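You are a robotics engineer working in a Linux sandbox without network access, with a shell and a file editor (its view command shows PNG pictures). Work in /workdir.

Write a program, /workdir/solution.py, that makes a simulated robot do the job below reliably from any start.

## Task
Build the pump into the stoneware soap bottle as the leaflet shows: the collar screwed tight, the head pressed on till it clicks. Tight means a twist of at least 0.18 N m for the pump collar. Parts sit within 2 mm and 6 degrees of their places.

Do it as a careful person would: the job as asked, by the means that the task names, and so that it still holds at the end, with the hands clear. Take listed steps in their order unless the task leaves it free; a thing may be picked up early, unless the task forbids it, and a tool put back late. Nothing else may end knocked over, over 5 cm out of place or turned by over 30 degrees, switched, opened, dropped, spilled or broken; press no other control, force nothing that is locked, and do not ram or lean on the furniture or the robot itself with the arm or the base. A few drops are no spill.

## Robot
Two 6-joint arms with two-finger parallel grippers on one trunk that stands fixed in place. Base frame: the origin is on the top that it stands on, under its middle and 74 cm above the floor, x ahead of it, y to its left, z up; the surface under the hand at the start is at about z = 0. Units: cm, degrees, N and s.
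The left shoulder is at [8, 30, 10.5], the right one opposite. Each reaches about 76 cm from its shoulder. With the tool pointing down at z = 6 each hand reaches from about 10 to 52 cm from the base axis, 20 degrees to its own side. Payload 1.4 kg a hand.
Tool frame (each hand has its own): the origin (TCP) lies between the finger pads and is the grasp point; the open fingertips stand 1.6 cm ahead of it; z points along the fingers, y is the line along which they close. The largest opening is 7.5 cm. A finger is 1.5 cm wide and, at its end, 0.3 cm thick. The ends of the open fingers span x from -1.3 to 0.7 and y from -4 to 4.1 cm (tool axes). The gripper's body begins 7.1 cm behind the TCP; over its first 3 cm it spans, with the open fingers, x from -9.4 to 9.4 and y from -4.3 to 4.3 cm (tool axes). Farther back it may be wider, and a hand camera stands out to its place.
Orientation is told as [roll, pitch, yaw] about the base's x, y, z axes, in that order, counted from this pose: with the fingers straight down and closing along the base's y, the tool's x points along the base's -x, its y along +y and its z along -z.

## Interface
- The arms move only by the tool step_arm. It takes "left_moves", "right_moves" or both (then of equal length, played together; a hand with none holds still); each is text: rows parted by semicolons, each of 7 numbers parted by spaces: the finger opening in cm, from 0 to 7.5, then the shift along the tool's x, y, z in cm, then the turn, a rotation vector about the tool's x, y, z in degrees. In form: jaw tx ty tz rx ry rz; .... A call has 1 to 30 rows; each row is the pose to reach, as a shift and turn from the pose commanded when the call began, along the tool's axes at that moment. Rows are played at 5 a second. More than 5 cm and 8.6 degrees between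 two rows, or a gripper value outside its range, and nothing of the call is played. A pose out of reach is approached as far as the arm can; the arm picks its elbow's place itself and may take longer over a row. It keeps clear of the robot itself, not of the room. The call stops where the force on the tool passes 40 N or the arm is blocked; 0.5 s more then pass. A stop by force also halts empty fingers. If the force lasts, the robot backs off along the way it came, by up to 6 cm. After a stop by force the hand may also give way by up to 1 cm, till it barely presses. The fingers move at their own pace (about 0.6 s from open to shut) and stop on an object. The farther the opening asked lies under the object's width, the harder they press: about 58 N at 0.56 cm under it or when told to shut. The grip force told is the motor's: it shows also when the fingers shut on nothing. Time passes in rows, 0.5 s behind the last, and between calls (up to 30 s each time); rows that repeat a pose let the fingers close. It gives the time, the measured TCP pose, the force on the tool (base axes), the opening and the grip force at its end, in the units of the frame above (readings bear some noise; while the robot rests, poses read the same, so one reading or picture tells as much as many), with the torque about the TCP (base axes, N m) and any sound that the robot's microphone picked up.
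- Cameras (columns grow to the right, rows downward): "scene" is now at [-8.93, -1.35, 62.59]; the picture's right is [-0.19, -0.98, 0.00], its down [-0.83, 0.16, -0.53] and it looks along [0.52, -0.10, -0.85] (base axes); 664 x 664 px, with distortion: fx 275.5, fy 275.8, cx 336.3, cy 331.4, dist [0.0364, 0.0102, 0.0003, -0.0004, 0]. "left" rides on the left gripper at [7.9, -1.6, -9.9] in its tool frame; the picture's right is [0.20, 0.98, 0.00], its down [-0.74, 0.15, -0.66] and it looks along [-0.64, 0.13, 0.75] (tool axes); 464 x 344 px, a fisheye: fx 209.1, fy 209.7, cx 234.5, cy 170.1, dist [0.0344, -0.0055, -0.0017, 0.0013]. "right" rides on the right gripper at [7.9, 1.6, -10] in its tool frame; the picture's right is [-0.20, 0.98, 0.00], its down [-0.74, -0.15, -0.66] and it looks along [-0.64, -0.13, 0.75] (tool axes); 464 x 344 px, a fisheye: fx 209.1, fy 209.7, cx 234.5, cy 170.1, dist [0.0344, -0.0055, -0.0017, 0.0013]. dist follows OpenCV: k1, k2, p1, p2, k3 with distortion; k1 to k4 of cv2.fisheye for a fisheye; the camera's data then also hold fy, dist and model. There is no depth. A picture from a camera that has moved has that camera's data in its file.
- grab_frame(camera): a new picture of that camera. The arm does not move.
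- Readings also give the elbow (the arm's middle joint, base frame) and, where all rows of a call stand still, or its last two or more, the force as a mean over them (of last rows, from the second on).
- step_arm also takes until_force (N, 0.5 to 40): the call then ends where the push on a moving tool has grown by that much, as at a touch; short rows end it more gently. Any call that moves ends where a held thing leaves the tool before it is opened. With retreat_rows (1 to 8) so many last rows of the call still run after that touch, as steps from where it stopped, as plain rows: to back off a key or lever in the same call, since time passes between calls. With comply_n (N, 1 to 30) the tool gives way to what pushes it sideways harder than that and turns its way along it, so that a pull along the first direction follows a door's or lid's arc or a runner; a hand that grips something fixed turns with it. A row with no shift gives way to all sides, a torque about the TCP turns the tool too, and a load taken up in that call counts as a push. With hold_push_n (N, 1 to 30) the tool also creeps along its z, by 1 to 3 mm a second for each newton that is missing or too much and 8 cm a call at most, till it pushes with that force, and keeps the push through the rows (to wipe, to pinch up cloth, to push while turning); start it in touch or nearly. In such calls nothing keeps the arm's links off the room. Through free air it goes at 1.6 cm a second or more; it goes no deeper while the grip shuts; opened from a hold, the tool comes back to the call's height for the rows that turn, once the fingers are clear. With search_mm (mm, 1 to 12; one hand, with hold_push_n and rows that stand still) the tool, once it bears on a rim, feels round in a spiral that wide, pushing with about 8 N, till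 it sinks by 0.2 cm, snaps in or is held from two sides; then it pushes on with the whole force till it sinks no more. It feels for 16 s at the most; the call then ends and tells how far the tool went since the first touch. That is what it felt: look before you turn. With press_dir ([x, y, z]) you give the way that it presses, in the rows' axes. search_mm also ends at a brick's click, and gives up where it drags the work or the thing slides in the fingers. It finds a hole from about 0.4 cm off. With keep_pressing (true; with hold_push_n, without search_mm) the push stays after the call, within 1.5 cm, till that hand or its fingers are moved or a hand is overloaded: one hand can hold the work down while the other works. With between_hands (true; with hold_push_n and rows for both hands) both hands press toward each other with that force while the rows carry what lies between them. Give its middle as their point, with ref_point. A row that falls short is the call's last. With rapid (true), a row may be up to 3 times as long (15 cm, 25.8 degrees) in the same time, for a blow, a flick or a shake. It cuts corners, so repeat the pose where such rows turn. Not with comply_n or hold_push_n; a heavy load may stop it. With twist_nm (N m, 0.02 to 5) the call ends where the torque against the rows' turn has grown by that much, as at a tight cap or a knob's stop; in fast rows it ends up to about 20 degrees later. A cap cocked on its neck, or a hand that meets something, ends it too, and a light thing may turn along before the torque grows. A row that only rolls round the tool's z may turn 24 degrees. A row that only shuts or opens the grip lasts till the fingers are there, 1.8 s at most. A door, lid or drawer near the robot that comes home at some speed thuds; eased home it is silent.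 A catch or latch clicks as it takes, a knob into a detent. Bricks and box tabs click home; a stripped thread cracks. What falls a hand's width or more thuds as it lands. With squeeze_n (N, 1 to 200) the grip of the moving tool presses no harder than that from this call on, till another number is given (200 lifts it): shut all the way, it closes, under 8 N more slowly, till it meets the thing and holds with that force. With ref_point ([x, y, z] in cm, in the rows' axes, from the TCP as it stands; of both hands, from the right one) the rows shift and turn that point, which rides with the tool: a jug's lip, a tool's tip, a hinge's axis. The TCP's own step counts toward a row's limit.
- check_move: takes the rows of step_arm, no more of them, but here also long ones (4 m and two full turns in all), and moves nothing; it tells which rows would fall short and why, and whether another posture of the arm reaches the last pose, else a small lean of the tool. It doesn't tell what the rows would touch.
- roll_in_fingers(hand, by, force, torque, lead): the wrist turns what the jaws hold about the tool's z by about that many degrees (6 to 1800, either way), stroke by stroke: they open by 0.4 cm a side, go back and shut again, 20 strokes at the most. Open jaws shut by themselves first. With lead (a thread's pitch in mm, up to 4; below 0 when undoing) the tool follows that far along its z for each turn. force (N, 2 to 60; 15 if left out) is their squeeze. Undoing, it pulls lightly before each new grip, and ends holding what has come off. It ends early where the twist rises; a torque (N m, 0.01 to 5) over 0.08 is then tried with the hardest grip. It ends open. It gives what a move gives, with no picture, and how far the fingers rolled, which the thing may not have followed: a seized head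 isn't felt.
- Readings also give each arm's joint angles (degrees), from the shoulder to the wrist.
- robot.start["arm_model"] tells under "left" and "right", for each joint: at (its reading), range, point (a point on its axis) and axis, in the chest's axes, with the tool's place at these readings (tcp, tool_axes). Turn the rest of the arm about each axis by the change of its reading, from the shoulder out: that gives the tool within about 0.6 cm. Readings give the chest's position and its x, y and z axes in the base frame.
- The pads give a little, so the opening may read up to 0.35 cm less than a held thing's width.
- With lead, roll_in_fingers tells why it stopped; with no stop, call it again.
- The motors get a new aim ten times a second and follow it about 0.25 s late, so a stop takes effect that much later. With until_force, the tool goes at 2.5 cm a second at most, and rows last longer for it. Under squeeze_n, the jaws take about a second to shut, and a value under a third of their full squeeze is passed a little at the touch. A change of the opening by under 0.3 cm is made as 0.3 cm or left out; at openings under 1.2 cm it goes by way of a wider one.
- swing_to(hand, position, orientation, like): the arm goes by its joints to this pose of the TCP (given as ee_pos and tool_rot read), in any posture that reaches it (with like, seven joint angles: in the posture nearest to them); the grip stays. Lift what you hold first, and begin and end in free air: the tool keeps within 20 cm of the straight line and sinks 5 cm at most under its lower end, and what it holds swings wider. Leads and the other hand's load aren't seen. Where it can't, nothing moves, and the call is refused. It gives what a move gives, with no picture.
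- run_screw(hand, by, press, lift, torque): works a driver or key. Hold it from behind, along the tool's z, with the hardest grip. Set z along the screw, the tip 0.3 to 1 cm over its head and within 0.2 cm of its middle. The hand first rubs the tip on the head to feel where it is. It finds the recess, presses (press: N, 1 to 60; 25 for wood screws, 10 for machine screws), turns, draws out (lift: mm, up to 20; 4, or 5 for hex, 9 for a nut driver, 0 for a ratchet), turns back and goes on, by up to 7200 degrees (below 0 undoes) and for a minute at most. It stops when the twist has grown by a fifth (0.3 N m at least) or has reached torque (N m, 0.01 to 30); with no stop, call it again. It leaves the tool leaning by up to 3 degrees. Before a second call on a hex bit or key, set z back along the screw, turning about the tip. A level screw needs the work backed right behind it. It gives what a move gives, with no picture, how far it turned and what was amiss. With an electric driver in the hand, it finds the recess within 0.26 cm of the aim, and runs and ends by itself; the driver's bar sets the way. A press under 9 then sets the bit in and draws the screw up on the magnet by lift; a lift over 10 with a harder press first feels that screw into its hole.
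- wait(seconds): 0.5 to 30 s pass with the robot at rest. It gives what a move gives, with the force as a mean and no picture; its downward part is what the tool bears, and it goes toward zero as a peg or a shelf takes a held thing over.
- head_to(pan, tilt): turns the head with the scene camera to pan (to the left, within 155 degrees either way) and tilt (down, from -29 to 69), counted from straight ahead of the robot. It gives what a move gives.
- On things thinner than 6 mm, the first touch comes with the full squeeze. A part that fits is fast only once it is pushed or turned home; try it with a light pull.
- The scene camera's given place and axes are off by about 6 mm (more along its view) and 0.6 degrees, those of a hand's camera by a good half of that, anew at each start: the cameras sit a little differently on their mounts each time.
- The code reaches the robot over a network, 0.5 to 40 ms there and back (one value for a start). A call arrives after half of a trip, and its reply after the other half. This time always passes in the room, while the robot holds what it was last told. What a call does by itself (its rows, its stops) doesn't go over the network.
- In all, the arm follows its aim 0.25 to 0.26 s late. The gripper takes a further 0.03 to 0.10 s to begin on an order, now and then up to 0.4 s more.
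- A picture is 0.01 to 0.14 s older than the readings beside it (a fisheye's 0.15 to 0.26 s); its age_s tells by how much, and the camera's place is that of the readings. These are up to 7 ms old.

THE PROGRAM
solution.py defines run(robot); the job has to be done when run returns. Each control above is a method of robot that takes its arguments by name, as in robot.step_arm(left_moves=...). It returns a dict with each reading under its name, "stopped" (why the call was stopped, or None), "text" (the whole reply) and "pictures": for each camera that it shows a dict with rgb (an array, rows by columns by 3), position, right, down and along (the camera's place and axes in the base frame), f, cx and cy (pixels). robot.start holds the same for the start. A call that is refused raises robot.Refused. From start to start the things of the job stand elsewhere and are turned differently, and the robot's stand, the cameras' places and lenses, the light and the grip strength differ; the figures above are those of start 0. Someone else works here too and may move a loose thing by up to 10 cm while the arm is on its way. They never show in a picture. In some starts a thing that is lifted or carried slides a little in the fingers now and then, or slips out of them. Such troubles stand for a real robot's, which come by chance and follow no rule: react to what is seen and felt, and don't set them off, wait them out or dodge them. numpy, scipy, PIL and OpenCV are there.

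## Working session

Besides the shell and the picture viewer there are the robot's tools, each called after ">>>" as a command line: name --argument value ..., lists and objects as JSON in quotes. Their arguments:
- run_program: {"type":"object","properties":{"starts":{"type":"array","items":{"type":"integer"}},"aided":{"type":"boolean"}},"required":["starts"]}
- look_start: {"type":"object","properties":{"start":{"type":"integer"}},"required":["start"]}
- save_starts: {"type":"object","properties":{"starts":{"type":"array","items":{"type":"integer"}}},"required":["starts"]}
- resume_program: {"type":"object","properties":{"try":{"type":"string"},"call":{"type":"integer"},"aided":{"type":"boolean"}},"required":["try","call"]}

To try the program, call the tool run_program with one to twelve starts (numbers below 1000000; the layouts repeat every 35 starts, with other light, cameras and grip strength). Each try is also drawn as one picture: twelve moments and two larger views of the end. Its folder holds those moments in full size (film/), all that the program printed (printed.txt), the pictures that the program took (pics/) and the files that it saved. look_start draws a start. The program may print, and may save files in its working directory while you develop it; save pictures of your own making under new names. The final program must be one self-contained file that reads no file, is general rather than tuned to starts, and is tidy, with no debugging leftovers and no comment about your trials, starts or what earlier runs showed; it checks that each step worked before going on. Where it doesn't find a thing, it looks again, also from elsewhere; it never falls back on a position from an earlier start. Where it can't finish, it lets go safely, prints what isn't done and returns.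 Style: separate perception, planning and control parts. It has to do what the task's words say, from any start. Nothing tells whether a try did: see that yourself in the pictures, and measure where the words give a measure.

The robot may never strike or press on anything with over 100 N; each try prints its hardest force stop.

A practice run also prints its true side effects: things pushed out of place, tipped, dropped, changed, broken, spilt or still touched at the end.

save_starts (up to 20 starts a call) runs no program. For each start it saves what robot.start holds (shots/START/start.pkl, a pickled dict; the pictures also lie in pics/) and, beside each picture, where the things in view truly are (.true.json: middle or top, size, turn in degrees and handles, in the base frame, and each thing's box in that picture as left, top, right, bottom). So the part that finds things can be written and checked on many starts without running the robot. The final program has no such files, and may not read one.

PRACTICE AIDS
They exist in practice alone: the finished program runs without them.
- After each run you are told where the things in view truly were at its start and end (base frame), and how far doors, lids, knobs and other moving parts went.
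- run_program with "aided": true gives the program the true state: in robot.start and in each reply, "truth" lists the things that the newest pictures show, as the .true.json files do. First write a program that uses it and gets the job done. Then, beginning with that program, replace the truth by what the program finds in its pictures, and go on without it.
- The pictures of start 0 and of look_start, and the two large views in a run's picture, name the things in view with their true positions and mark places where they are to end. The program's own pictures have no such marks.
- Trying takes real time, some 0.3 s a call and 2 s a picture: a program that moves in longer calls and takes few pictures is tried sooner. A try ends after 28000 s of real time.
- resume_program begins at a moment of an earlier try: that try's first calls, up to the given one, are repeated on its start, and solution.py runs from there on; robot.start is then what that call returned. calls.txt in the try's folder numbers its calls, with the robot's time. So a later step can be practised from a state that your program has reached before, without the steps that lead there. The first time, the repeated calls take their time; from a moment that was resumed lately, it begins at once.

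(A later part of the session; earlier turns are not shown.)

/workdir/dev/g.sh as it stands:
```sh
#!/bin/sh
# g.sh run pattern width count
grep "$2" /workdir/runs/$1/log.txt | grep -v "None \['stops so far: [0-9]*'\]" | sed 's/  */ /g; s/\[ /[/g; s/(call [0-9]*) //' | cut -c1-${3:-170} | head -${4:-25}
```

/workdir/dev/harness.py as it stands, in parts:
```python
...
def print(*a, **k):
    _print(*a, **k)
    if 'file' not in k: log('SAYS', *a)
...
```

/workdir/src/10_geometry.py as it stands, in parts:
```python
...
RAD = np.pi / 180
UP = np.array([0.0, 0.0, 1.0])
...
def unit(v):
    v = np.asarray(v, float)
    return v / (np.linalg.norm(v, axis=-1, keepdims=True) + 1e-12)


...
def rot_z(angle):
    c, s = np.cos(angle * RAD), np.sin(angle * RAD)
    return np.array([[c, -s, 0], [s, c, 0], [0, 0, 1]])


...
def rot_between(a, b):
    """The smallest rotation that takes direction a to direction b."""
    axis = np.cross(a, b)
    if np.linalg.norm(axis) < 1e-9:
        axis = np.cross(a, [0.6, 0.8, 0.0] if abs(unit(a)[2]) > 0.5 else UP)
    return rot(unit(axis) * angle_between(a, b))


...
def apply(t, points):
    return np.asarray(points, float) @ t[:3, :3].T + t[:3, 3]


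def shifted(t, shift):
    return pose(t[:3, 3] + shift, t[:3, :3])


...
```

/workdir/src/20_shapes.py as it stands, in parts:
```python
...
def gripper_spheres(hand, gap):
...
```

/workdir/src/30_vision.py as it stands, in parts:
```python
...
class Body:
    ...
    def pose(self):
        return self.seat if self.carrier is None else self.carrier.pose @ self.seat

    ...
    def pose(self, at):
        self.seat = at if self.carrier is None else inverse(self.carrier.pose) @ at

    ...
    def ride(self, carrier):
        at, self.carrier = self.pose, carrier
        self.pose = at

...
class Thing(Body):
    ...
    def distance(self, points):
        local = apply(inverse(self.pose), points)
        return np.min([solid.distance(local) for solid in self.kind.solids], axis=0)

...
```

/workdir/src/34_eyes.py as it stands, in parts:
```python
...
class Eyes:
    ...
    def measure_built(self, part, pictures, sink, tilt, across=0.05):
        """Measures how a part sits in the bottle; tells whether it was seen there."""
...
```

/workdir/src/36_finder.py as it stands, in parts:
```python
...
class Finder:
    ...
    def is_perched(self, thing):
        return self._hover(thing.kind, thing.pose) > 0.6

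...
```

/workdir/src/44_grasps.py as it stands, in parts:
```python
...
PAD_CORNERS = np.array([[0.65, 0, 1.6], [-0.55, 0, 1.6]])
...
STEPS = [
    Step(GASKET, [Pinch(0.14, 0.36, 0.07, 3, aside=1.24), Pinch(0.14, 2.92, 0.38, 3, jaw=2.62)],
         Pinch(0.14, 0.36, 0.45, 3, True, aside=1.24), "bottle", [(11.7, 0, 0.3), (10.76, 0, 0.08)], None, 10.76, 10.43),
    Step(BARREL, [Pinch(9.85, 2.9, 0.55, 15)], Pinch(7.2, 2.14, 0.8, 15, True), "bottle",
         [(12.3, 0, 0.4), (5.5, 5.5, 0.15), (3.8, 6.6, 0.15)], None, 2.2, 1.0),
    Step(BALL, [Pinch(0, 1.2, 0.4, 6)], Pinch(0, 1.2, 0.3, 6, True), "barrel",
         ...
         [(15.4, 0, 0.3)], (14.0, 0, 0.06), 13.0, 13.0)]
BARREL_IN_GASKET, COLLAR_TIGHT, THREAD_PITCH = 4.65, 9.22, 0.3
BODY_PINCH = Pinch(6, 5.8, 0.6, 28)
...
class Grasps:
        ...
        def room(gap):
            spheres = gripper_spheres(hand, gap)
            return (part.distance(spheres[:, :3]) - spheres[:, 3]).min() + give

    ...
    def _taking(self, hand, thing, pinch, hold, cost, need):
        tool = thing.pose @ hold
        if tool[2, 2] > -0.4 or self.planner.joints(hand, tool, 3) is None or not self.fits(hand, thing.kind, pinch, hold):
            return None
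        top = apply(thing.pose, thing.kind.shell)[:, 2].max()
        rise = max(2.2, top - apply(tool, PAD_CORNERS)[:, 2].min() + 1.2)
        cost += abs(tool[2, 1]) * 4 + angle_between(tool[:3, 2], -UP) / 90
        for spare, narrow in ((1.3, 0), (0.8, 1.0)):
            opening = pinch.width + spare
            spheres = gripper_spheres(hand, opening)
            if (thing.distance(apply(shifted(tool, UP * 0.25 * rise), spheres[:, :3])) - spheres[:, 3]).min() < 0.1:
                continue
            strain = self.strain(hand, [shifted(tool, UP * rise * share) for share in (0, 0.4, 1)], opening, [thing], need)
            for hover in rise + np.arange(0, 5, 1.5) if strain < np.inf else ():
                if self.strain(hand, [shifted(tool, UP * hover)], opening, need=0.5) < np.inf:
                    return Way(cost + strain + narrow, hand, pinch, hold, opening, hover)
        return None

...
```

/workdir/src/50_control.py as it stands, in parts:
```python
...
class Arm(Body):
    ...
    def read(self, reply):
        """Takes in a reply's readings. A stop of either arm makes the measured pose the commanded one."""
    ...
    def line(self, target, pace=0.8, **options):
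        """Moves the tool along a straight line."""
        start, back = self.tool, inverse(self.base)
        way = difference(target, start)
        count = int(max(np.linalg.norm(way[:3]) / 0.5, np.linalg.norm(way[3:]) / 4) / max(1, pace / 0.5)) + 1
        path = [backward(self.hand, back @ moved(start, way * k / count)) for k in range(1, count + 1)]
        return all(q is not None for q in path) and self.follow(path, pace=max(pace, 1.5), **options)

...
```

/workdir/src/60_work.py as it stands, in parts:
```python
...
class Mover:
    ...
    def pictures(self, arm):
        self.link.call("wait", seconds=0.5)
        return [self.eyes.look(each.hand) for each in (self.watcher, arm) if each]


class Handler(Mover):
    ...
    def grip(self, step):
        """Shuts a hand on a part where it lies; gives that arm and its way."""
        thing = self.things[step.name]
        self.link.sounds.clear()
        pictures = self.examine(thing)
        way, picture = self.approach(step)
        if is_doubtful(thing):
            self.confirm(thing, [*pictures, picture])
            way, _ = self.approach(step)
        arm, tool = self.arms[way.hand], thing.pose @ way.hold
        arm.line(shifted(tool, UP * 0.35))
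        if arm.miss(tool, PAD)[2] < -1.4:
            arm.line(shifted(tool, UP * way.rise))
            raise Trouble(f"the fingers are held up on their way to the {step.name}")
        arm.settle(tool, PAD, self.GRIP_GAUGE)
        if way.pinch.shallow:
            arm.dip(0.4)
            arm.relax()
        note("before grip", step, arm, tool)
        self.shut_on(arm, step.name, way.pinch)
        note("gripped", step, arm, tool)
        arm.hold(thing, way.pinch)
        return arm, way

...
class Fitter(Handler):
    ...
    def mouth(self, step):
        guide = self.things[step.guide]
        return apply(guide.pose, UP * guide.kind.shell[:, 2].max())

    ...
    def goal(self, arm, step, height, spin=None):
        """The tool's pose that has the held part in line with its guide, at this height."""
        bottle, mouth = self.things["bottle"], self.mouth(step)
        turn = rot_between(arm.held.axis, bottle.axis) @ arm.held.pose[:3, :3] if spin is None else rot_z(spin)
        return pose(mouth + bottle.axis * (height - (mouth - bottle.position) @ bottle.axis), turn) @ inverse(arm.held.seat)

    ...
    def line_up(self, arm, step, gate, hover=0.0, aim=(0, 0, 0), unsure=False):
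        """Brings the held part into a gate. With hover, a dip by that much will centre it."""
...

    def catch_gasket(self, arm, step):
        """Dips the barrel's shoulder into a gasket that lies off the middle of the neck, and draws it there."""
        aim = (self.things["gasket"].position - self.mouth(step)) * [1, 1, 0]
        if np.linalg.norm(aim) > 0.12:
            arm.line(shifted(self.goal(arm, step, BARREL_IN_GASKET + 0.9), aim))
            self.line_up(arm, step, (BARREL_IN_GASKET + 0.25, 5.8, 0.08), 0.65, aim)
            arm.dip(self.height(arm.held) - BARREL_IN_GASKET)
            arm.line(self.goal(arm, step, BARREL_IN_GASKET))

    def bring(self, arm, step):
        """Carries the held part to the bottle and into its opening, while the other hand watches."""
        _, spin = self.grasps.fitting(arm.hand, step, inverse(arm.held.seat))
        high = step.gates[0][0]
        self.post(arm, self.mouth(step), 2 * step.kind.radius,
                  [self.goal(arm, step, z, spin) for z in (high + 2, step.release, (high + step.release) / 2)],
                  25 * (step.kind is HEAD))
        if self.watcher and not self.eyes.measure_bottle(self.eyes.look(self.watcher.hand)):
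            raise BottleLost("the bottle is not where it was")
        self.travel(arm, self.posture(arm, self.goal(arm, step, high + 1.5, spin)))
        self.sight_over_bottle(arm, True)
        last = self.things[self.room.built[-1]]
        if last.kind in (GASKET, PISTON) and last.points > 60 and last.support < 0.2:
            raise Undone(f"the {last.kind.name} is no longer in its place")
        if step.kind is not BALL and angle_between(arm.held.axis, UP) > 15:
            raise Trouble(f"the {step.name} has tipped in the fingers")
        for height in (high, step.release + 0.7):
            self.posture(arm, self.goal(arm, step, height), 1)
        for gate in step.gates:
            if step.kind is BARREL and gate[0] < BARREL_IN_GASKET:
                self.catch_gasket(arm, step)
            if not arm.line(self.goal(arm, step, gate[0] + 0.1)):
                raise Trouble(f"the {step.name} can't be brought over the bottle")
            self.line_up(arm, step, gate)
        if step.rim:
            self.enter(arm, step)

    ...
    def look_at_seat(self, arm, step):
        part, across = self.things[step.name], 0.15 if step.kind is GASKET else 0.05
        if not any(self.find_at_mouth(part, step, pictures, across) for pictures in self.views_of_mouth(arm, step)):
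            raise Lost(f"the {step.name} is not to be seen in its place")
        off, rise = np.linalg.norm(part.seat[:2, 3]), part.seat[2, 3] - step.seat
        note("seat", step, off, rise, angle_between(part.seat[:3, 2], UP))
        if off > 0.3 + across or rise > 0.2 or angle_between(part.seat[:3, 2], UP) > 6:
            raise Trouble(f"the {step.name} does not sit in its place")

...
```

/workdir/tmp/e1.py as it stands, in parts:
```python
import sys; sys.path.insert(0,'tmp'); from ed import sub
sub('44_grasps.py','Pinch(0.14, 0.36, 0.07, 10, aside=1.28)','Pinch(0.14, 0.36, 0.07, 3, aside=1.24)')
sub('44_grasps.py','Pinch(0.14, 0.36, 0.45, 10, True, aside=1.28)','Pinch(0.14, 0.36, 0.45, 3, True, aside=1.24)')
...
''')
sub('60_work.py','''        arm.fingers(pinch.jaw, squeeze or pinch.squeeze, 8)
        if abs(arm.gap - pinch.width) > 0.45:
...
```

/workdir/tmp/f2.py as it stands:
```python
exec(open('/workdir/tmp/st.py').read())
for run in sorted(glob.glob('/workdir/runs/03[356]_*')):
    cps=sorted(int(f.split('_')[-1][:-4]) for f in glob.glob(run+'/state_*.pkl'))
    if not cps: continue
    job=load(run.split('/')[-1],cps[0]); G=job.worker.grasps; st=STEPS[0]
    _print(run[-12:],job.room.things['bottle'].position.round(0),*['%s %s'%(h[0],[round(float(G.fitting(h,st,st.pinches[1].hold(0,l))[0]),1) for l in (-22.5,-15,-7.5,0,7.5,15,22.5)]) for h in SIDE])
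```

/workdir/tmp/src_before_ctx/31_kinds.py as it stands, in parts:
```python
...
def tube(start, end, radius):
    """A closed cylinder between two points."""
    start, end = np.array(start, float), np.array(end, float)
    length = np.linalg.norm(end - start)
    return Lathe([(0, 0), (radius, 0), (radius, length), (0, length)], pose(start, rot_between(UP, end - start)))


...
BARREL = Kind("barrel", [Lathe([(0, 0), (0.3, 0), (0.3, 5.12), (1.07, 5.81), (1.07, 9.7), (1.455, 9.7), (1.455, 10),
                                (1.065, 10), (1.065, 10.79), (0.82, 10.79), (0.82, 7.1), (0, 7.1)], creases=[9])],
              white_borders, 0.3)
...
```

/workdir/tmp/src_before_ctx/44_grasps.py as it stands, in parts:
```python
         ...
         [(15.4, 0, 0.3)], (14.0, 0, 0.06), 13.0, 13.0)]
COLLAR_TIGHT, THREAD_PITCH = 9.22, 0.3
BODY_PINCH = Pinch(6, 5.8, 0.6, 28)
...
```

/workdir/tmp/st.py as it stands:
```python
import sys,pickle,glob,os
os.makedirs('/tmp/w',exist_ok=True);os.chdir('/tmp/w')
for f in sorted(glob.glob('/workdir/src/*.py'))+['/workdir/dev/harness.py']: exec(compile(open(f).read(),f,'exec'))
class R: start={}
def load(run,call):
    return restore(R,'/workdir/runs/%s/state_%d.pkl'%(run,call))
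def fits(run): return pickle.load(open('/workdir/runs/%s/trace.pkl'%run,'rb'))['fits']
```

```bash
cd /workdir && for r in 228 229 215 217; do echo $r; sh dev/g.sh 043_start$r "SEAT gasket\|gate barrel\|SEAT barrel\|STEAL\|STOLEN" 140 | sed 's/turn \[[^]]*\]//; s/gap [0-9.]*//; s/ yaw.*//' | tail -9; done
```

```text
228
[134 230s] gate barrel off [-0.05 -0.05 -0.02]   TRUE barrel origin [0. 0. 5.5] tilt 1
[138 232s] gate barrel off [-0.01 0.1 -0.15]   TRUE barrel origin [0.2 -0.1 5.41] tilt 1
[144 238s] gate barrel off [0.21 0.01 1.1 ]   TRUE barrel origin [0.2 0.1 4.91] tilt 2
[153 247s] gate barrel off [0.3 0.04 1.05]   TRUE barrel origin [0.3 0.1 4.81] tilt 2
[162 258s] gate barrel off [0.37 -0.01 0.99]   TRUE barrel origin [0.3 0.1 4.81] tilt 2
[171 269s] gate barrel off [0.35 -0.01 0.86]   TRUE barrel origin [0.3 0.1 4.71] tilt 2
[180 280s] gate barrel off [0.11 -0.01 0.64]   TRUE barrel origin [0.1 0.1 4.5] tilt 1
[185 284s] gate barrel off [0.11 0.04 0.01]   TRUE barrel origin [0.2 0.1 3.91] tilt 1
[191 291s] SEAT barrel [0.03 -0.05 0.15] TRUE barrel origin [-0.1 -0.1 1. ] tilt 0
229
[94 137s] SEAT gasket [0.31 -0.05 0.65] TRUE gasket origin [-0.3 -0.2 10.46] tilt 0
[130 195s] gate barrel off [0.1 0.07 -0.05]   TRUE barrel origin [0.1 0.1 12.21] tilt 0
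[134 199s] gate barrel off [0.08 -0. 0.02]   TRUE barrel origin [0.1 0. 5.5] tilt 0
[138 202s] gate barrel off [-0.01 0.26 -0.1 ]   TRUE barrel origin [-0.3 0. 5.5] tilt 1
[142 205s] gate barrel off [-0.03 0.04 -0.06]   TRUE barrel origin [-0.3 -0.2 5.5] tilt 0
[148 210s] gate barrel off [0.03 0.24 0.79]   TRUE barrel origin [0. 0.2 4.6] tilt 1
[153 215s] gate barrel off [-0.02 0.06 -0.04]   TRUE barrel origin [-0.1 0. 3.81] tilt 1
[159 222s] SEAT barrel [0.05 -0.02 0.12] TRUE barrel origin [0. 0. 1.] tilt 0
215
[109 181s] STEAL FAILED the bottle has been moved
[109 181s] STOLEN TRUE gasket origin [-0.1 0.1 10.37] tilt 2
[316 504s] SEAT gasket [0.33 -0.03 0.86] TRUE gasket origin [-0.2 0.2 10.46] tilt 0
[347 557s] gate barrel off [0.06 0.09 0.09]   TRUE barrel origin [0.1 0.2 12.21] tilt 0
[351 561s] gate barrel off [0.09 -0.02 0.11]   TRUE barrel origin [0.1 0. 5.6] tilt 1
[355 564s] gate barrel off [0.03 -0.11 -0.04]   TRUE barrel origin [-0.2 0.1 5.5] tilt 2
[360 569s] gate barrel off [-0. -0.01 -0.06]   TRUE barrel origin [-0.3 0.2 5.5] tilt 2
[366 574s] gate barrel off [-0.03 0.06 0.08]   TRUE barrel origin [0.1 0.1 3.91] tilt 1
[372 580s] SEAT barrel [0.04 -0.04 0.09] TRUE barrel origin [0. 0.1 1. ] tilt 0
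217
[85 128s] SEAT gasket [0.29 -0.06 1.01] TRUE gasket origin [0. 0.3 10.46] tilt 0
[128 205s] gate barrel off [0.01 0.33 0.09]   TRUE barrel origin [0.1 0.1 12.3] tilt 1
[132 210s] gate barrel off [-0.06 -0.03 -0.15]   TRUE barrel origin [0. -0.1 5.41] tilt 1
[136 212s] gate barrel off [-0.1 -0.07 -0.29]   TRUE barrel origin [-0.1 0.2 5.31] tilt 0
[142 219s] gate barrel off [0. 0.02 -0.03]   TRUE barrel origin [0. 0.3 5.5] tilt 1
[148 224s] gate barrel off [-0.01 0.09 0.65]   TRUE barrel origin [0.2 0. 4.5] tilt 2
[154 230s] gate barrel off [-0.03 -0.01 -0.21]   TRUE barrel origin [0. -0.1 3.6] tilt 1
[160 236s] SEAT barrel [0.03 -0.07 0.13] TRUE barrel origin [0. 0. 1.] tilt 0
```

```bash
cd /workdir && for r in 228 229 215 217; do echo $r; sh dev/g.sh 043_start$r "WAY head\|gripped head\|handover\|dipped head\|pressed\|SEAT head\|snap\|passed its limit\|SAYS the head" 130 40| sed 's/ lag \[[^]]*\]//; s/ yaw.*//' | awk '/WAY head/{p=1} p' ; done | cut -c1-125
```

```text
228
[604 926s] WAY head cost 6.8 right spout lean 8 open 1.94 cpu 114
[611 942s] gripped head pad off [0.01 -0.03 0.01] gap 0.6 q [6. 17. 19. 61. 3. -31.]
[614 945s] handover 0.49 [22.75 -7.96 12.78]
[632 971s] gripped head pad off [0.08 0.09 -0.21] gap 2.48 q [-72. 13. 0. 47. 3. 29.]
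[669 1018s] dipped head [-0.38] TRUE head origin [0.9 -1.4 13.6] tilt 1
[671 1021s] pressed [-0.6 0.6 12.5] 13.45
[672 1023s] pressed [-0.1 -0.3 15.1] 13.34
[673 1024s] pressed [0. -0.6 18.6] 13.37
[674 1025s] pressed [-0.8 0.7 20.6] 12.76
[682 1034s] SEAT head [0.01 0.38 1.92] TRUE head origin [0.8 -1.4 13.4] tilt 1
[682 1034s] SAYS the head does not sit in its place
[693 1049s] WAY head cost 0.3 right 0 lean 30 open 3.8600000000000003 cpu 126
[702 1066s] gripped head pad off [-0.03 0.03 -0.09] gap 2.48 q [34. 15. -12. 65. 19. -37.]
[704 1068s] pressed [-1.4 -0.7 2.2] 13.33
[705 1070s] pressed [-0.8 -0.8 7. ] 13.22
[706 1071s] pressed [-0.7 0.1 9.5] 13.19
[707 1072s] pressed [0.1 -0.2 12.7] 13.09
[708 1074s] pressed [-1.6 -1.9 16.2] 12.97
[709 1075s] pressed [-0.3 -0.7 20. ] 13.13
[710 1076s] pressed [-1.6 -0.4 21.1] 12.79
[711 1078s] NOTE step_arm None ['heard: snap']
[711 1078s] pressed [-0.4 0.3 23.9] 12.18
[718 1085s] SEAT head [0.01 0.06 0.94] TRUE head origin [0.8 -1.3 13. ] tilt 1
229
[514 805s] WAY head cost 7.2 left spout lean 8 open 1.94 cpu 105
[525 827s] gripped head pad off [-0.03 0.03 -0.06] gap 0.59 q [0. -19. 52. 57. -4. -24.]
[528 829s] handover 0.86 [35.72 5.97 18.52]
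[551 863s] gripped head pad off [-0.01 0.03 0.01] gap 2.47 q [71. 4. 50. -61. -37. -44.]
[586 898s] dipped head [-0.38] TRUE head origin [1.4 -0.7 13.7] tilt 1
[588 900s] pressed [-0.9 -1.7 11.3] 13.46
[589 902s] pressed [0.2 -0.9 15.1] 13.24
[590 903s] pressed [-0.6 0.2 18.1] 13.31
[591 904s] NOTE step_arm None ['heard: snap']
[591 904s] pressed [-1.1 -0.6 20.7] 12.67
[598 912s] SEAT head [0.03 0.03 1.17] TRUE head origin [1.4 -0.8 13.1] tilt 1
215
[760 1217s] WAY head cost 7.6 left spout lean 15 open 1.94 cpu 158
[773 1246s] gripped head pad off [0.12 -0.02 0.11] gap 0.58 q [-34. 35. -12. 58. -12. 47.] lag [-0.01 0.01 -1.14 -0.05 -0.19 
[776 1249s] handover 4.9 [34.25 8.21 17.82]
[801 1290s] gripped head pad off [0. -0.03 -0.07] gap 2.49 q [37. 32. -24. 73. 45. 113.]
[850 1361s] dipped head [-0.36] TRUE head origin [1.2 -0.9 13.6] tilt 1
[852 1364s] pressed [0. -2.5 12.4] 13.48
[853 1366s] pressed [0. -1.5 15.1] 13.38
[854 1367s] pressed [-0.5 0.1 18.6] 13.24
[855 1368s] pressed [0.5 -1.3 20.2] 13.08
[856 1370s] pressed [-1.2 -0.3 25.8] 13.19
[857 1371s] pressed [-1.2 -1.2 26.4] 12.79
[858 1372s] NOTE step_arm stopped in row 4 (right hand): the arm was blocked; the commanded pose is now the measured one ['he
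[865 1379s] SEAT head [0.01 0.07 1.07] TRUE head origin [1. -1.1 13. ] tilt 0
217
[600 908s] WAY head cost 6.7 left spout lean 8 open 1.94 cpu 103
[607 924s] gripped head pad off [0.04 -0.1 -0.09] gap 0.6 q [-32. -12. 45. 52. 1. -15.]
[610 926s] handover 2.22 [33.96 -12.01 17.34]
[627 954s] gripped head pad off [0.06 0.06 -0.08] gap 2.52 q [6. -7. 24. 55. 41. 76.]
[679 1020s] dipped head [-0.33] TRUE head origin [1.6 -0.3 13.7] tilt 2
[681 1024s] pressed [-0.8 -2.4 11.8] 13.51
[682 1025s] pressed [-0.6 -2.4 15.5] 13.37
[690 1034s] SEAT head [0.03 0.45 3.19] TRUE head origin [1.4 -0.4 13.6] tilt 2
[690 1034s] SAYS the head does not sit in its place
[701 1054s] WAY head cost 0.3 left 0 lean 23 open 3.8600000000000003 cpu 128
[708 1068s] gripped head pad off [-0.03 -0.14 0.03] gap 2.48 q [-33. 13. -9. 65. 12. -30.]
[710 1071s] pressed [-1.2 0.6 3.9] 13.4
[711 1072s] pressed [-1.4 0. 7.2] 13.35
[712 1073s] pressed [0.1 1.2 12.3] 13.32
[713 1075s] pressed [-0.8 1. 15.2] 13.27
[714 1076s] pressed [-0.8 1.6 18.2] 13.3
[715 1078s] pressed [-1.4 0.7 20. ] 13.24
[716 1079s] pressed [0. 0.4 22.3] 12.82
[717 1080s] pressed [-1.4 0.7 24.9] 12.75
[718 1082s] NOTE step_arm None ['heard: snap']
[718 1082s] pressed [-0.3 0.8 27.2] 12.31
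[725 1090s] SEAT head [0.03 -0.05 2.04] TRUE head origin [1.5 -0.4 13. ] tilt 0
```

```bash
cd /workdir && python3 - <<'E'
import sys,re; sys.path.insert(0,'tmp'); from ed import sub
s=open('src/60_work.py').read()
a=s.index('    def catch_gasket'); b=s.index('    def bring(')
s=s[:a]+'''    def centre_gasket(self, arm, step):
        """Draws a gasket that lies off the middle of the neck there, with the barrel's tube."""
        gasket, gate = self.things["gasket"], (6.2, 4.4, 0.08)
        for _ in range(2):
            off = (gasket.position - self.mouth(step)) * [1, 1, 0]
            if np.linalg.norm(off) < 0.15:
                return
            for share in (0, 0.55):
                arm.line(shifted(self.goal(arm, step, gate[0]), -share * unit(off)))
            self.line_up(arm, step, gate, aim=-0.8 * unit(off))
            arm.line(self.goal(arm, step, gate[0]))
            gasket.pose = shifted(gasket.pose, -0.7 * off)
            gasket.home = gasket.seat
            self.eyes.measure_built(gasket, self.pictures(arm), 0.05, 1, 0.2)

'''+s[b:]
open('src/60_work.py','w').write(s)
sub('60_work.py','''            if step.kind is BARREL and gate[0] < BARREL_IN_GASKET:
                self.catch_gasket(arm, step)
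''','''            if step.kind is BARREL and gate is step.gates[1]:
                self.centre_gasket(arm, step)
''')
sub('44_grasps.py','BARREL_IN_GASKET, COLLAR_TIGHT, THREAD_PITCH = 4.65, 9.22, 0.3','COLLAR_TIGHT, THREAD_PITCH = 9.22, 0.3')
sub('60_work.py','''        if way.pinch.shallow:
''','''        if way.pinch.shallow and not self.finder.is_perched(thing):
''')
sub('60_work.py','''        if off > 0.3 + across or rise''','''        if off > 0.2 + 2.8 * across or rise''')
sub('44_grasps.py','''        top = apply(thing.pose, thing.kind.shell)[:, 2].max()
''','''        shut = gripper_spheres(hand, pinch.width - 0.3)
        if (self.room.things["bottle"].distance(apply(tool, shut[:, :3]) - 0.3 * UP) < shut[:, 3]).any():
            return None  # the fingers could catch the bottle's neck along with the part
        top = apply(thing.pose, thing.kind.shell)[:, 2].max()
''')
E
grep -n "def look_at_seat" -A10 src/60_work.py
cat > tmp/f4.py <<'E'
exec(open('/workdir/tmp/st.py').read())
job=load('043_start229',94); room=job.room; g=job.worker.grasps; step=STEPS[0]; b=room.things['bottle']; t=room.things['gasket']; t.ride(None); room.built.remove('gasket')
for d,tilt in ((0.3,0),(0.65,0),(0.8,0),(0.95,0),(0.7,-20),(0.7,15)):
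    for turn in (0,120,240):
        way=rot_z(turn)[:,0]
        t.pose=pose(b.position+UP*(10.43+abs(tilt)*0.012)+d*way,rot_between(UP,UP+np.tan(tilt*RAD)*way))
        w=g.way(step,t)
        print(d,tilt,turn,w and ('%.1f'%w.cost,w.hand,'wall' if w.pinch.aside else 'across','at r=%.2f'%np.linalg.norm((apply(t.pose@w.hold,PAD_CORNERS[1])-b.position)[:2])))
E
python3 tmp/f4.py
```

```text
442:    def look_at_seat(self, arm, step):
443-        part, across = self.things[step.name], 0.15 if step.kind is GASKET else 0.05
444-        if not any(self.find_at_mouth(part, step, pictures, across) for pictures in self.views_of_mouth(arm, step)):
445-            raise Lost(f"the {step.name} is not to be seen in its place")
446-        off, rise = np.linalg.norm(part.seat[:2, 3]), part.seat[2, 3] - step.seat
447-        note("seat", step, off, rise, angle_between(part.seat[:3, 2], UP))
448-        if off > 0.2 + 2.8 * across or rise > 0.2 or angle_between(part.seat[:3, 2], UP) > 6:
449-            raise Trouble(f"the {step.name} does not sit in its place")
450-
451-    def look_inside(self, arm, step):
452-        if "thud" in self.link.sounds:
0.3 0 0 None
0.3 0 120 None
0.3 0 240 None
0.65 0 0 ('1.1', 'left', 'wall', 'at r=1.83')
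0.65 0 120 ('1.1', 'left', 'wall', 'at r=0.75')
0.65 0 240 ('1.4', 'right', 'wall', 'at r=1.83')
0.8 0 0 ('1.5', 'left', 'wall', 'at r=1.97')
0.8 0 120 ('1.4', 'left', 'wall', 'at r=0.68')
0.8 0 240 ('1.7', 'right', 'wall', 'at r=1.97')
0.95 0 0 ('1.5', 'left', 'wall', 'at r=2.12')
0.95 0 120 ('0.4', 'left', 'across', 'at r=0.11')
0.95 0 240 ('0.4', 'right', 'across', 'at r=0.11')
0.7 -20 0 ('1.3', 'left', 'wall', 'at r=1.55')
0.7 -20 120 ('1.9', 'right', 'wall', 'at r=1.65')
0.7 -20 240 ('1.1', 'left', 'wall', 'at r=1.41')
0.7 15 0 ('2.7', 'left', 'wall', 'at r=1.27')
0.7 15 120 ('1.7', 'left', 'wall', 'at r=0.54')
0.7 15 240 ('1.6', 'left', 'wall', 'at r=1.27')
```

```bash
cd /workdir && ls src dev && wc -l src/* && cat dev/build.sh && cat dev/f2.py && cat dev/harness.py
```

```text
dev:
aided.py
build.sh
core.py
e2.py
e3.py
e4.py
e5.py
e6.py
e7.py
e8.py
e9.py
f1.py
f2.py
g.sh
harness.py
kin.py
lg.sh
loc.py
mem.sh
mont.py
r.sh
s1.py
s2.py
shape.py
sum.sh
truth.py
vis.py
x1.py
x2.py
x3.py
x4.py
x5.py
x6.py
xlib.py

src:
10_geometry.py
20_shapes.py
30_vision.py
31_kinds.py
32_calibration.py
34_eyes.py
36_finder.py
40_planning.py
42_survey.py
44_grasps.py
50_control.py
60_work.py
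70_job.py
   179 src/10_geometry.py
   196 src/20_shapes.py
   253 src/30_vision.py
    93 src/31_kinds.py
   107 src/32_calibration.py
   240 src/34_eyes.py
   484 src/36_finder.py
   178 src/40_planning.py
    36 src/42_survey.py
   302 src/44_grasps.py
   289 src/50_control.py
   609 src/60_work.py
   218 src/70_job.py
  3184 total
#!/bin/sh
cd /workdir && cat src/*.py "$@" > solution.py && python3 -m py_compile solution.py

# practice only: gasket laid off centre or taken away unnoticed; the head taken by its spout
_rng = np.random.default_rng(int(time.time() * 1000) % 100000 + os.getpid())
_mode = {'steal': _rng.uniform() < 0.5, 'off': rot_z(_rng.uniform(0, 360))[:, 0] * 0.3}
_goal = Fitter.goal
def goal(self, arm, step, height, spin=None):
    return shifted(_goal(self, arm, step, height, spin), _mode['off'] * (step.kind is GASKET))
Fitter.goal = goal
_build2 = Job.build
def build2(self, step):
    _build2(self, step)
    if step.kind is GASKET and _mode['steal']:
        _mode['steal'] = False
        real = self.room.things['gasket']; fake = copy.copy(real); self.room.built.remove('gasket')
        real.ride(None); real.ride(self.room.things['bottle'])
        try:
            self.worker.set_down(self.worker.take(step))
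        except Trouble as t: log('STEAL FAILED', t)
        self.room.things['gasket'] = fake; self.room.built.append('gasket'); log('STOLEN', rel('gasket'))
Job.build = build2
_taking = Grasps.taking
def taking(self, hand, thing, pinch, hold, cost, need):
    return _taking(self, hand, thing, pinch, hold, cost + 8 * (thing.kind is HEAD and pinch is not SPOUT_PINCH and not _mode.get('spouted')), need)
Grasps.taking = taking
_shut = Handler.shut_on
def shut_on(self, arm, name, pinch, squeeze=None):
    if pinch is SPOUT_PINCH: _mode['spouted'] = True
    _shut(self, arm, name, pinch, squeeze)
Handler.shut_on = shut_on


import pickle, time, traceback, os, io
np.set_printoptions(precision=2, suppress=True, linewidth=220)
NAMES = {'bottle': 'stoneware bottle', 'gasket': 'neck gasket', 'barrel': 'pump barrel', 'ball': 'valve ball', 'spring': 'pump spring',
         'piston': 'pump piston', 'collar': 'pump collar', 'head': 'pump head'}
KINDS = {k.name: k for k in (BOTTLE, GASKET, BARREL, BALL, SPRING, PISTON, COLLAR, HEAD)}
class Dev:
    truth = {}; shots = []; calls = 0; tag = None; t0 = time.time(); time = 0; worker = job = None; pictures = []; trace = []; fits = []; reply = None
_log = open('log.txt', 'w')
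def log(*a): print('[%d %.0fs]' % (Dev.calls, Dev.time), *a, file=_log, flush=True)
_call = Link.call
def call(self, name, **kw):
    r = _call(self, name, **kw)
    if r is None: log('REFUSED', name, {k: v for k, v in kw.items() if 'moves' not in k}); return r
    Dev.calls += 1; Dev.time = r.get('time_s', Dev.time); Dev.reply = r
    for t in r.get('truth', []): Dev.truth[t['name']] = dict(t, call=Dev.calls)
    odd = [l for l in r['text'].split('\n') if l and not l.startswith(('time_s', 'left', 'right', 'chest', 'head pan', 'stops so far')) or 'reach' in l]
    if name != 'grab_frame':
        if r['stopped'] or odd: log('NOTE', name, r['stopped'], odd)
        Dev.trace.append((Dev.calls, name, {h: (a.command, a.reading, a.force, a.moment, a.gap) for h, a in self.arms.items()}))
    return r
Link.call = call
_develop = Eyes.develop
def develop(self, camera, data):
    p = _develop(self, camera, data)
    p.index = len(Dev.shots); Dev.pictures = Dev.pictures[-30:] + [p]
    Dev.shots.append(dict(camera=camera, data={k: v for k, v in data.items() if k != 'rgb'}, png=cv2.imencode('.png', data['rgb'][..., ::-1])[1], pose=p.pose, cov=p.cov, tag=Dev.tag, call=Dev.calls,
        arms={h: dict(base=a.base, angles=a.angles, gap=a.gap, reading=a.reading, lag=a.lag, mount=a.calibration.mount, held=a.held and a.held.kind.name, grasp=a.held and a.held.seat) for h, a in self.arms.items()},
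        truth=dict(Dev.truth), board=self.room.board.pose, things={n: t.pose for n, t in self.room.things.items()}, built=list(self.room.built), support=self.room.board.support * self.room.board.points))
    return p
Eyes.develop = develop
def dump():
    pickle.dump(Dev.shots, open('shots.pkl', 'wb')); pickle.dump(dict(trace=Dev.trace, fits=Dev.fits), open('trace.pkl', 'wb'))
    log('real %.0f s cpu %.0f s, %d calls, %d pictures' % (time.time() - Dev.t0, time.process_time(), Dev.calls, len(Dev.shots)))
def to_world(room):
    B = Dev.truth['blue work board']
    return room.board.pose @ inverse(pose([*B['centre'][:2], 0], rot_z(B['yaw'] + 90)))
def true_centre(room, name): return apply(to_world(room), Dev.truth[NAMES[name]]['centre'])
def rel(name):
    """true centre of a part relative to the bottle's foot"""
    if NAMES[name] not in Dev.truth: return ''
    T, B = Dev.truth[NAMES[name]], Dev.truth[NAMES['bottle']]
    return 'TRUE %s origin %s tilt %s yaw %s (call %d) bottle %s tilt %s yaw %s' % (name, np.array(T['centre']) - B['centre'] + [0, 0, 5.2 - KINDS[name].middle[2]], T['tilt'], T['yaw'], T.get('call', 0), B['centre'], B['tilt'], B['yaw'])
def err(t):
    W = Dev.worker
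    if NAMES.get(t.kind.name) not in Dev.truth or 'blue work board' not in Dev.truth: return ''
    T = Dev.truth[NAMES[t.kind.name]]
    return 'err %s%s' % (apply(t.pose, t.kind.middle) - true_centre(Dev.job.room, t.kind.name), ' T%.0f' % T['tilt'] if T['tilt'] > 1 else '')
def note(what, *a):
    if what == 'measured':
        things, pictures = a
        Dev.fits.append(dict(things=[(t.kind.name, t.pose, t.cov) for t in things], pictures=[(p.index, p.pose) for p in pictures]))
        log('  measured #%d pics' % (len(Dev.fits) - 1), [p.index for p in pictures], *['| %s %.2f/%d t%.1f %s' % (t.kind.name, t.support, t.points, angle_between(t.axis, UP), err(t)) for t in things])
    elif what in ('before grip', 'gripped', 'lifted'):
        step, arm, tool = a
        log(what, step.name, 'pad off', apply(arm.tool, PAD) - apply(tool, PAD), 'gap', arm.gap, 'q', arm.angles.round(0), 'lag', arm.lag)
    elif what == 'gate':
        step, arm, goal, off = a
        log(what, step.name, 'off', off, 'turn', difference(arm.tool, goal)[3:], 'gap', arm.gap, rel(step.name))
    elif what in ('dipped', 'stroke'):
        step, arm, *rest = a
        log(what, step.name, np.array(rest), 'lag', arm.lag, rel(step.name))
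    elif what == 'way':
        step, way = a
        log('WAY', step.name, 'cost %.1f' % way.cost, way.hand, 'spare' if way.pinch is step.spare else 'spout' if way.pinch is SPOUT_PINCH else step.pinches.index(way.pinch), 'lean %.0f' % angle_between(way.hold[:3, 2], -UP), 'open', way.opening, 'cpu %.0f' % time.process_time())
    elif what == 'found':
        name, m = a
        log('found', name, *(['NONE'] if m.pose is None else ['fit %.2f at' % m.fit, m.pose[:3, 3], 't%.0f' % angle_between(m.pose[:3, 2], UP), err(Thing(KINDS[name], m.pose))]))
    elif what == 'rival':
        name, m, t = a
        log('  rival', name, 'score %.2f fit %.2f t%.0f -> t%.0f support %.2f' % (m.score, m.fit, angle_between(m.pose[:3, 2], UP), angle_between(t.axis, UP), t.support))
    elif what == 'seat':
        log('SEAT', a[0].name, np.array(a[1:]), rel(a[0].name))
    elif what == 'inside':
        log('inside', a[0].name, 'pic', len(Dev.shots) - 1, np.array(a[1:]), rel(a[0].name))
    elif what == 'tighten':
        turn, twist, other, arm, holder, start = a
        log('  tighten turn %.1f twist %.3f holder %.3f' % (turn, twist, other), 'read %.1f' % -difference(arm.tool, start)[5], 'F', arm.force, holder.force, 'M', arm.moment, holder.moment)
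    elif what == 'tightening':
        log('TIGHTENING', a[0], a[1][:3, 3], a[1][:3, 2])
    else: log(what, *[round(x, 2) if isinstance(x, float) else x for x in a])
_print = print
def print(*a, **k):
    _print(*a, **k)
    if 'file' not in k: log('SAYS', *a)
_build = Job.build
def build(self, step):
    Dev.tag = step.name; Dev.worker = self.worker; checkpoint(step.name); _build(self, step)
Job.build = build
_screw = Screwer.screw
def screw(self, step):
    Dev.tag = 'screw'; checkpoint('screw'); _screw(self, step)
Screwer.screw = screw
_tighten = Screwer.tighten
def tighten(self, step):
    Dev.tag = 'tighten'; checkpoint('tighten'); return _tighten(self, step)
Screwer.tighten = tighten
_survey = Job.survey
def survey(self, arm):
    tag, Dev.tag = Dev.tag, 'survey'; r = _survey(self, arm); Dev.tag = tag; return r
Job.survey = survey
def run(robot):
    try:
        if robot.start.get('time_s', 0) > 1:
            job = restore(robot, RESUME)
            try:
                for step in STEPS:
                    if step.name in job.to_do: job.build(step)
            except Trouble as trouble: print(trouble)
            job.clear_away(); print('to do', job.to_do)
        else:
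            for t in robot.start.get('truth', []): Dev.truth[t['name']] = dict(t, call=0)
            Dev.job = Job(robot); Dev.job.run()
    except Exception:
        log(traceback.format_exc()); _print(traceback.format_exc()[-700:])
    finally:
        for n in KINDS: log('END', rel(n))
        dump()
SHARED = STEPS + [p for s in STEPS for p in (*s.pinches, s.spare)] + [BODY_PINCH, SPOUT_PINCH]
class _P(pickle.Pickler):
    def persistent_id(s, o):
        if o is Dev.job.link.robot: return 'robot'
        if isinstance(o, (Step, Pinch)) and o in SHARED: return 'shared:%d' % SHARED.index(o)
        if isinstance(o, Backdrop): return 'none'
        if isinstance(o, Kind) and o.name in KINDS: return 'kind:' + o.name
        if isinstance(o, type) or callable(o) and hasattr(o, '__code__'):
            if globals().get(o.__name__) is o: return 'global:' + o.__name__
def checkpoint(name):
    f = io.BytesIO(); _P(f).dump((Dev.job, Dev.truth, Dev.calls, Dev.time)); open('state_%d.pkl' % Dev.calls, 'wb').write(f.getvalue()); log('CHECKPOINT', name, Dev.calls)
def restore(robot, path):
    class U(pickle.Unpickler):
        def persistent_load(s, i): return robot if i == 'robot' else None if i == 'none' else SHARED[int(i[7:])] if i.startswith('shared:') else KINDS[i[5:]] if i.startswith('kind:') else globals()[i[7:]]
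    Dev.job, Dev.truth, Dev.calls, Dev.time = U(open(path, 'rb')).load(); Dev.worker = Dev.job.worker; Dev.job.finder.latest = {}
    log('restored', Dev.time, robot.start.get('time_s'))
    return Dev.job
```

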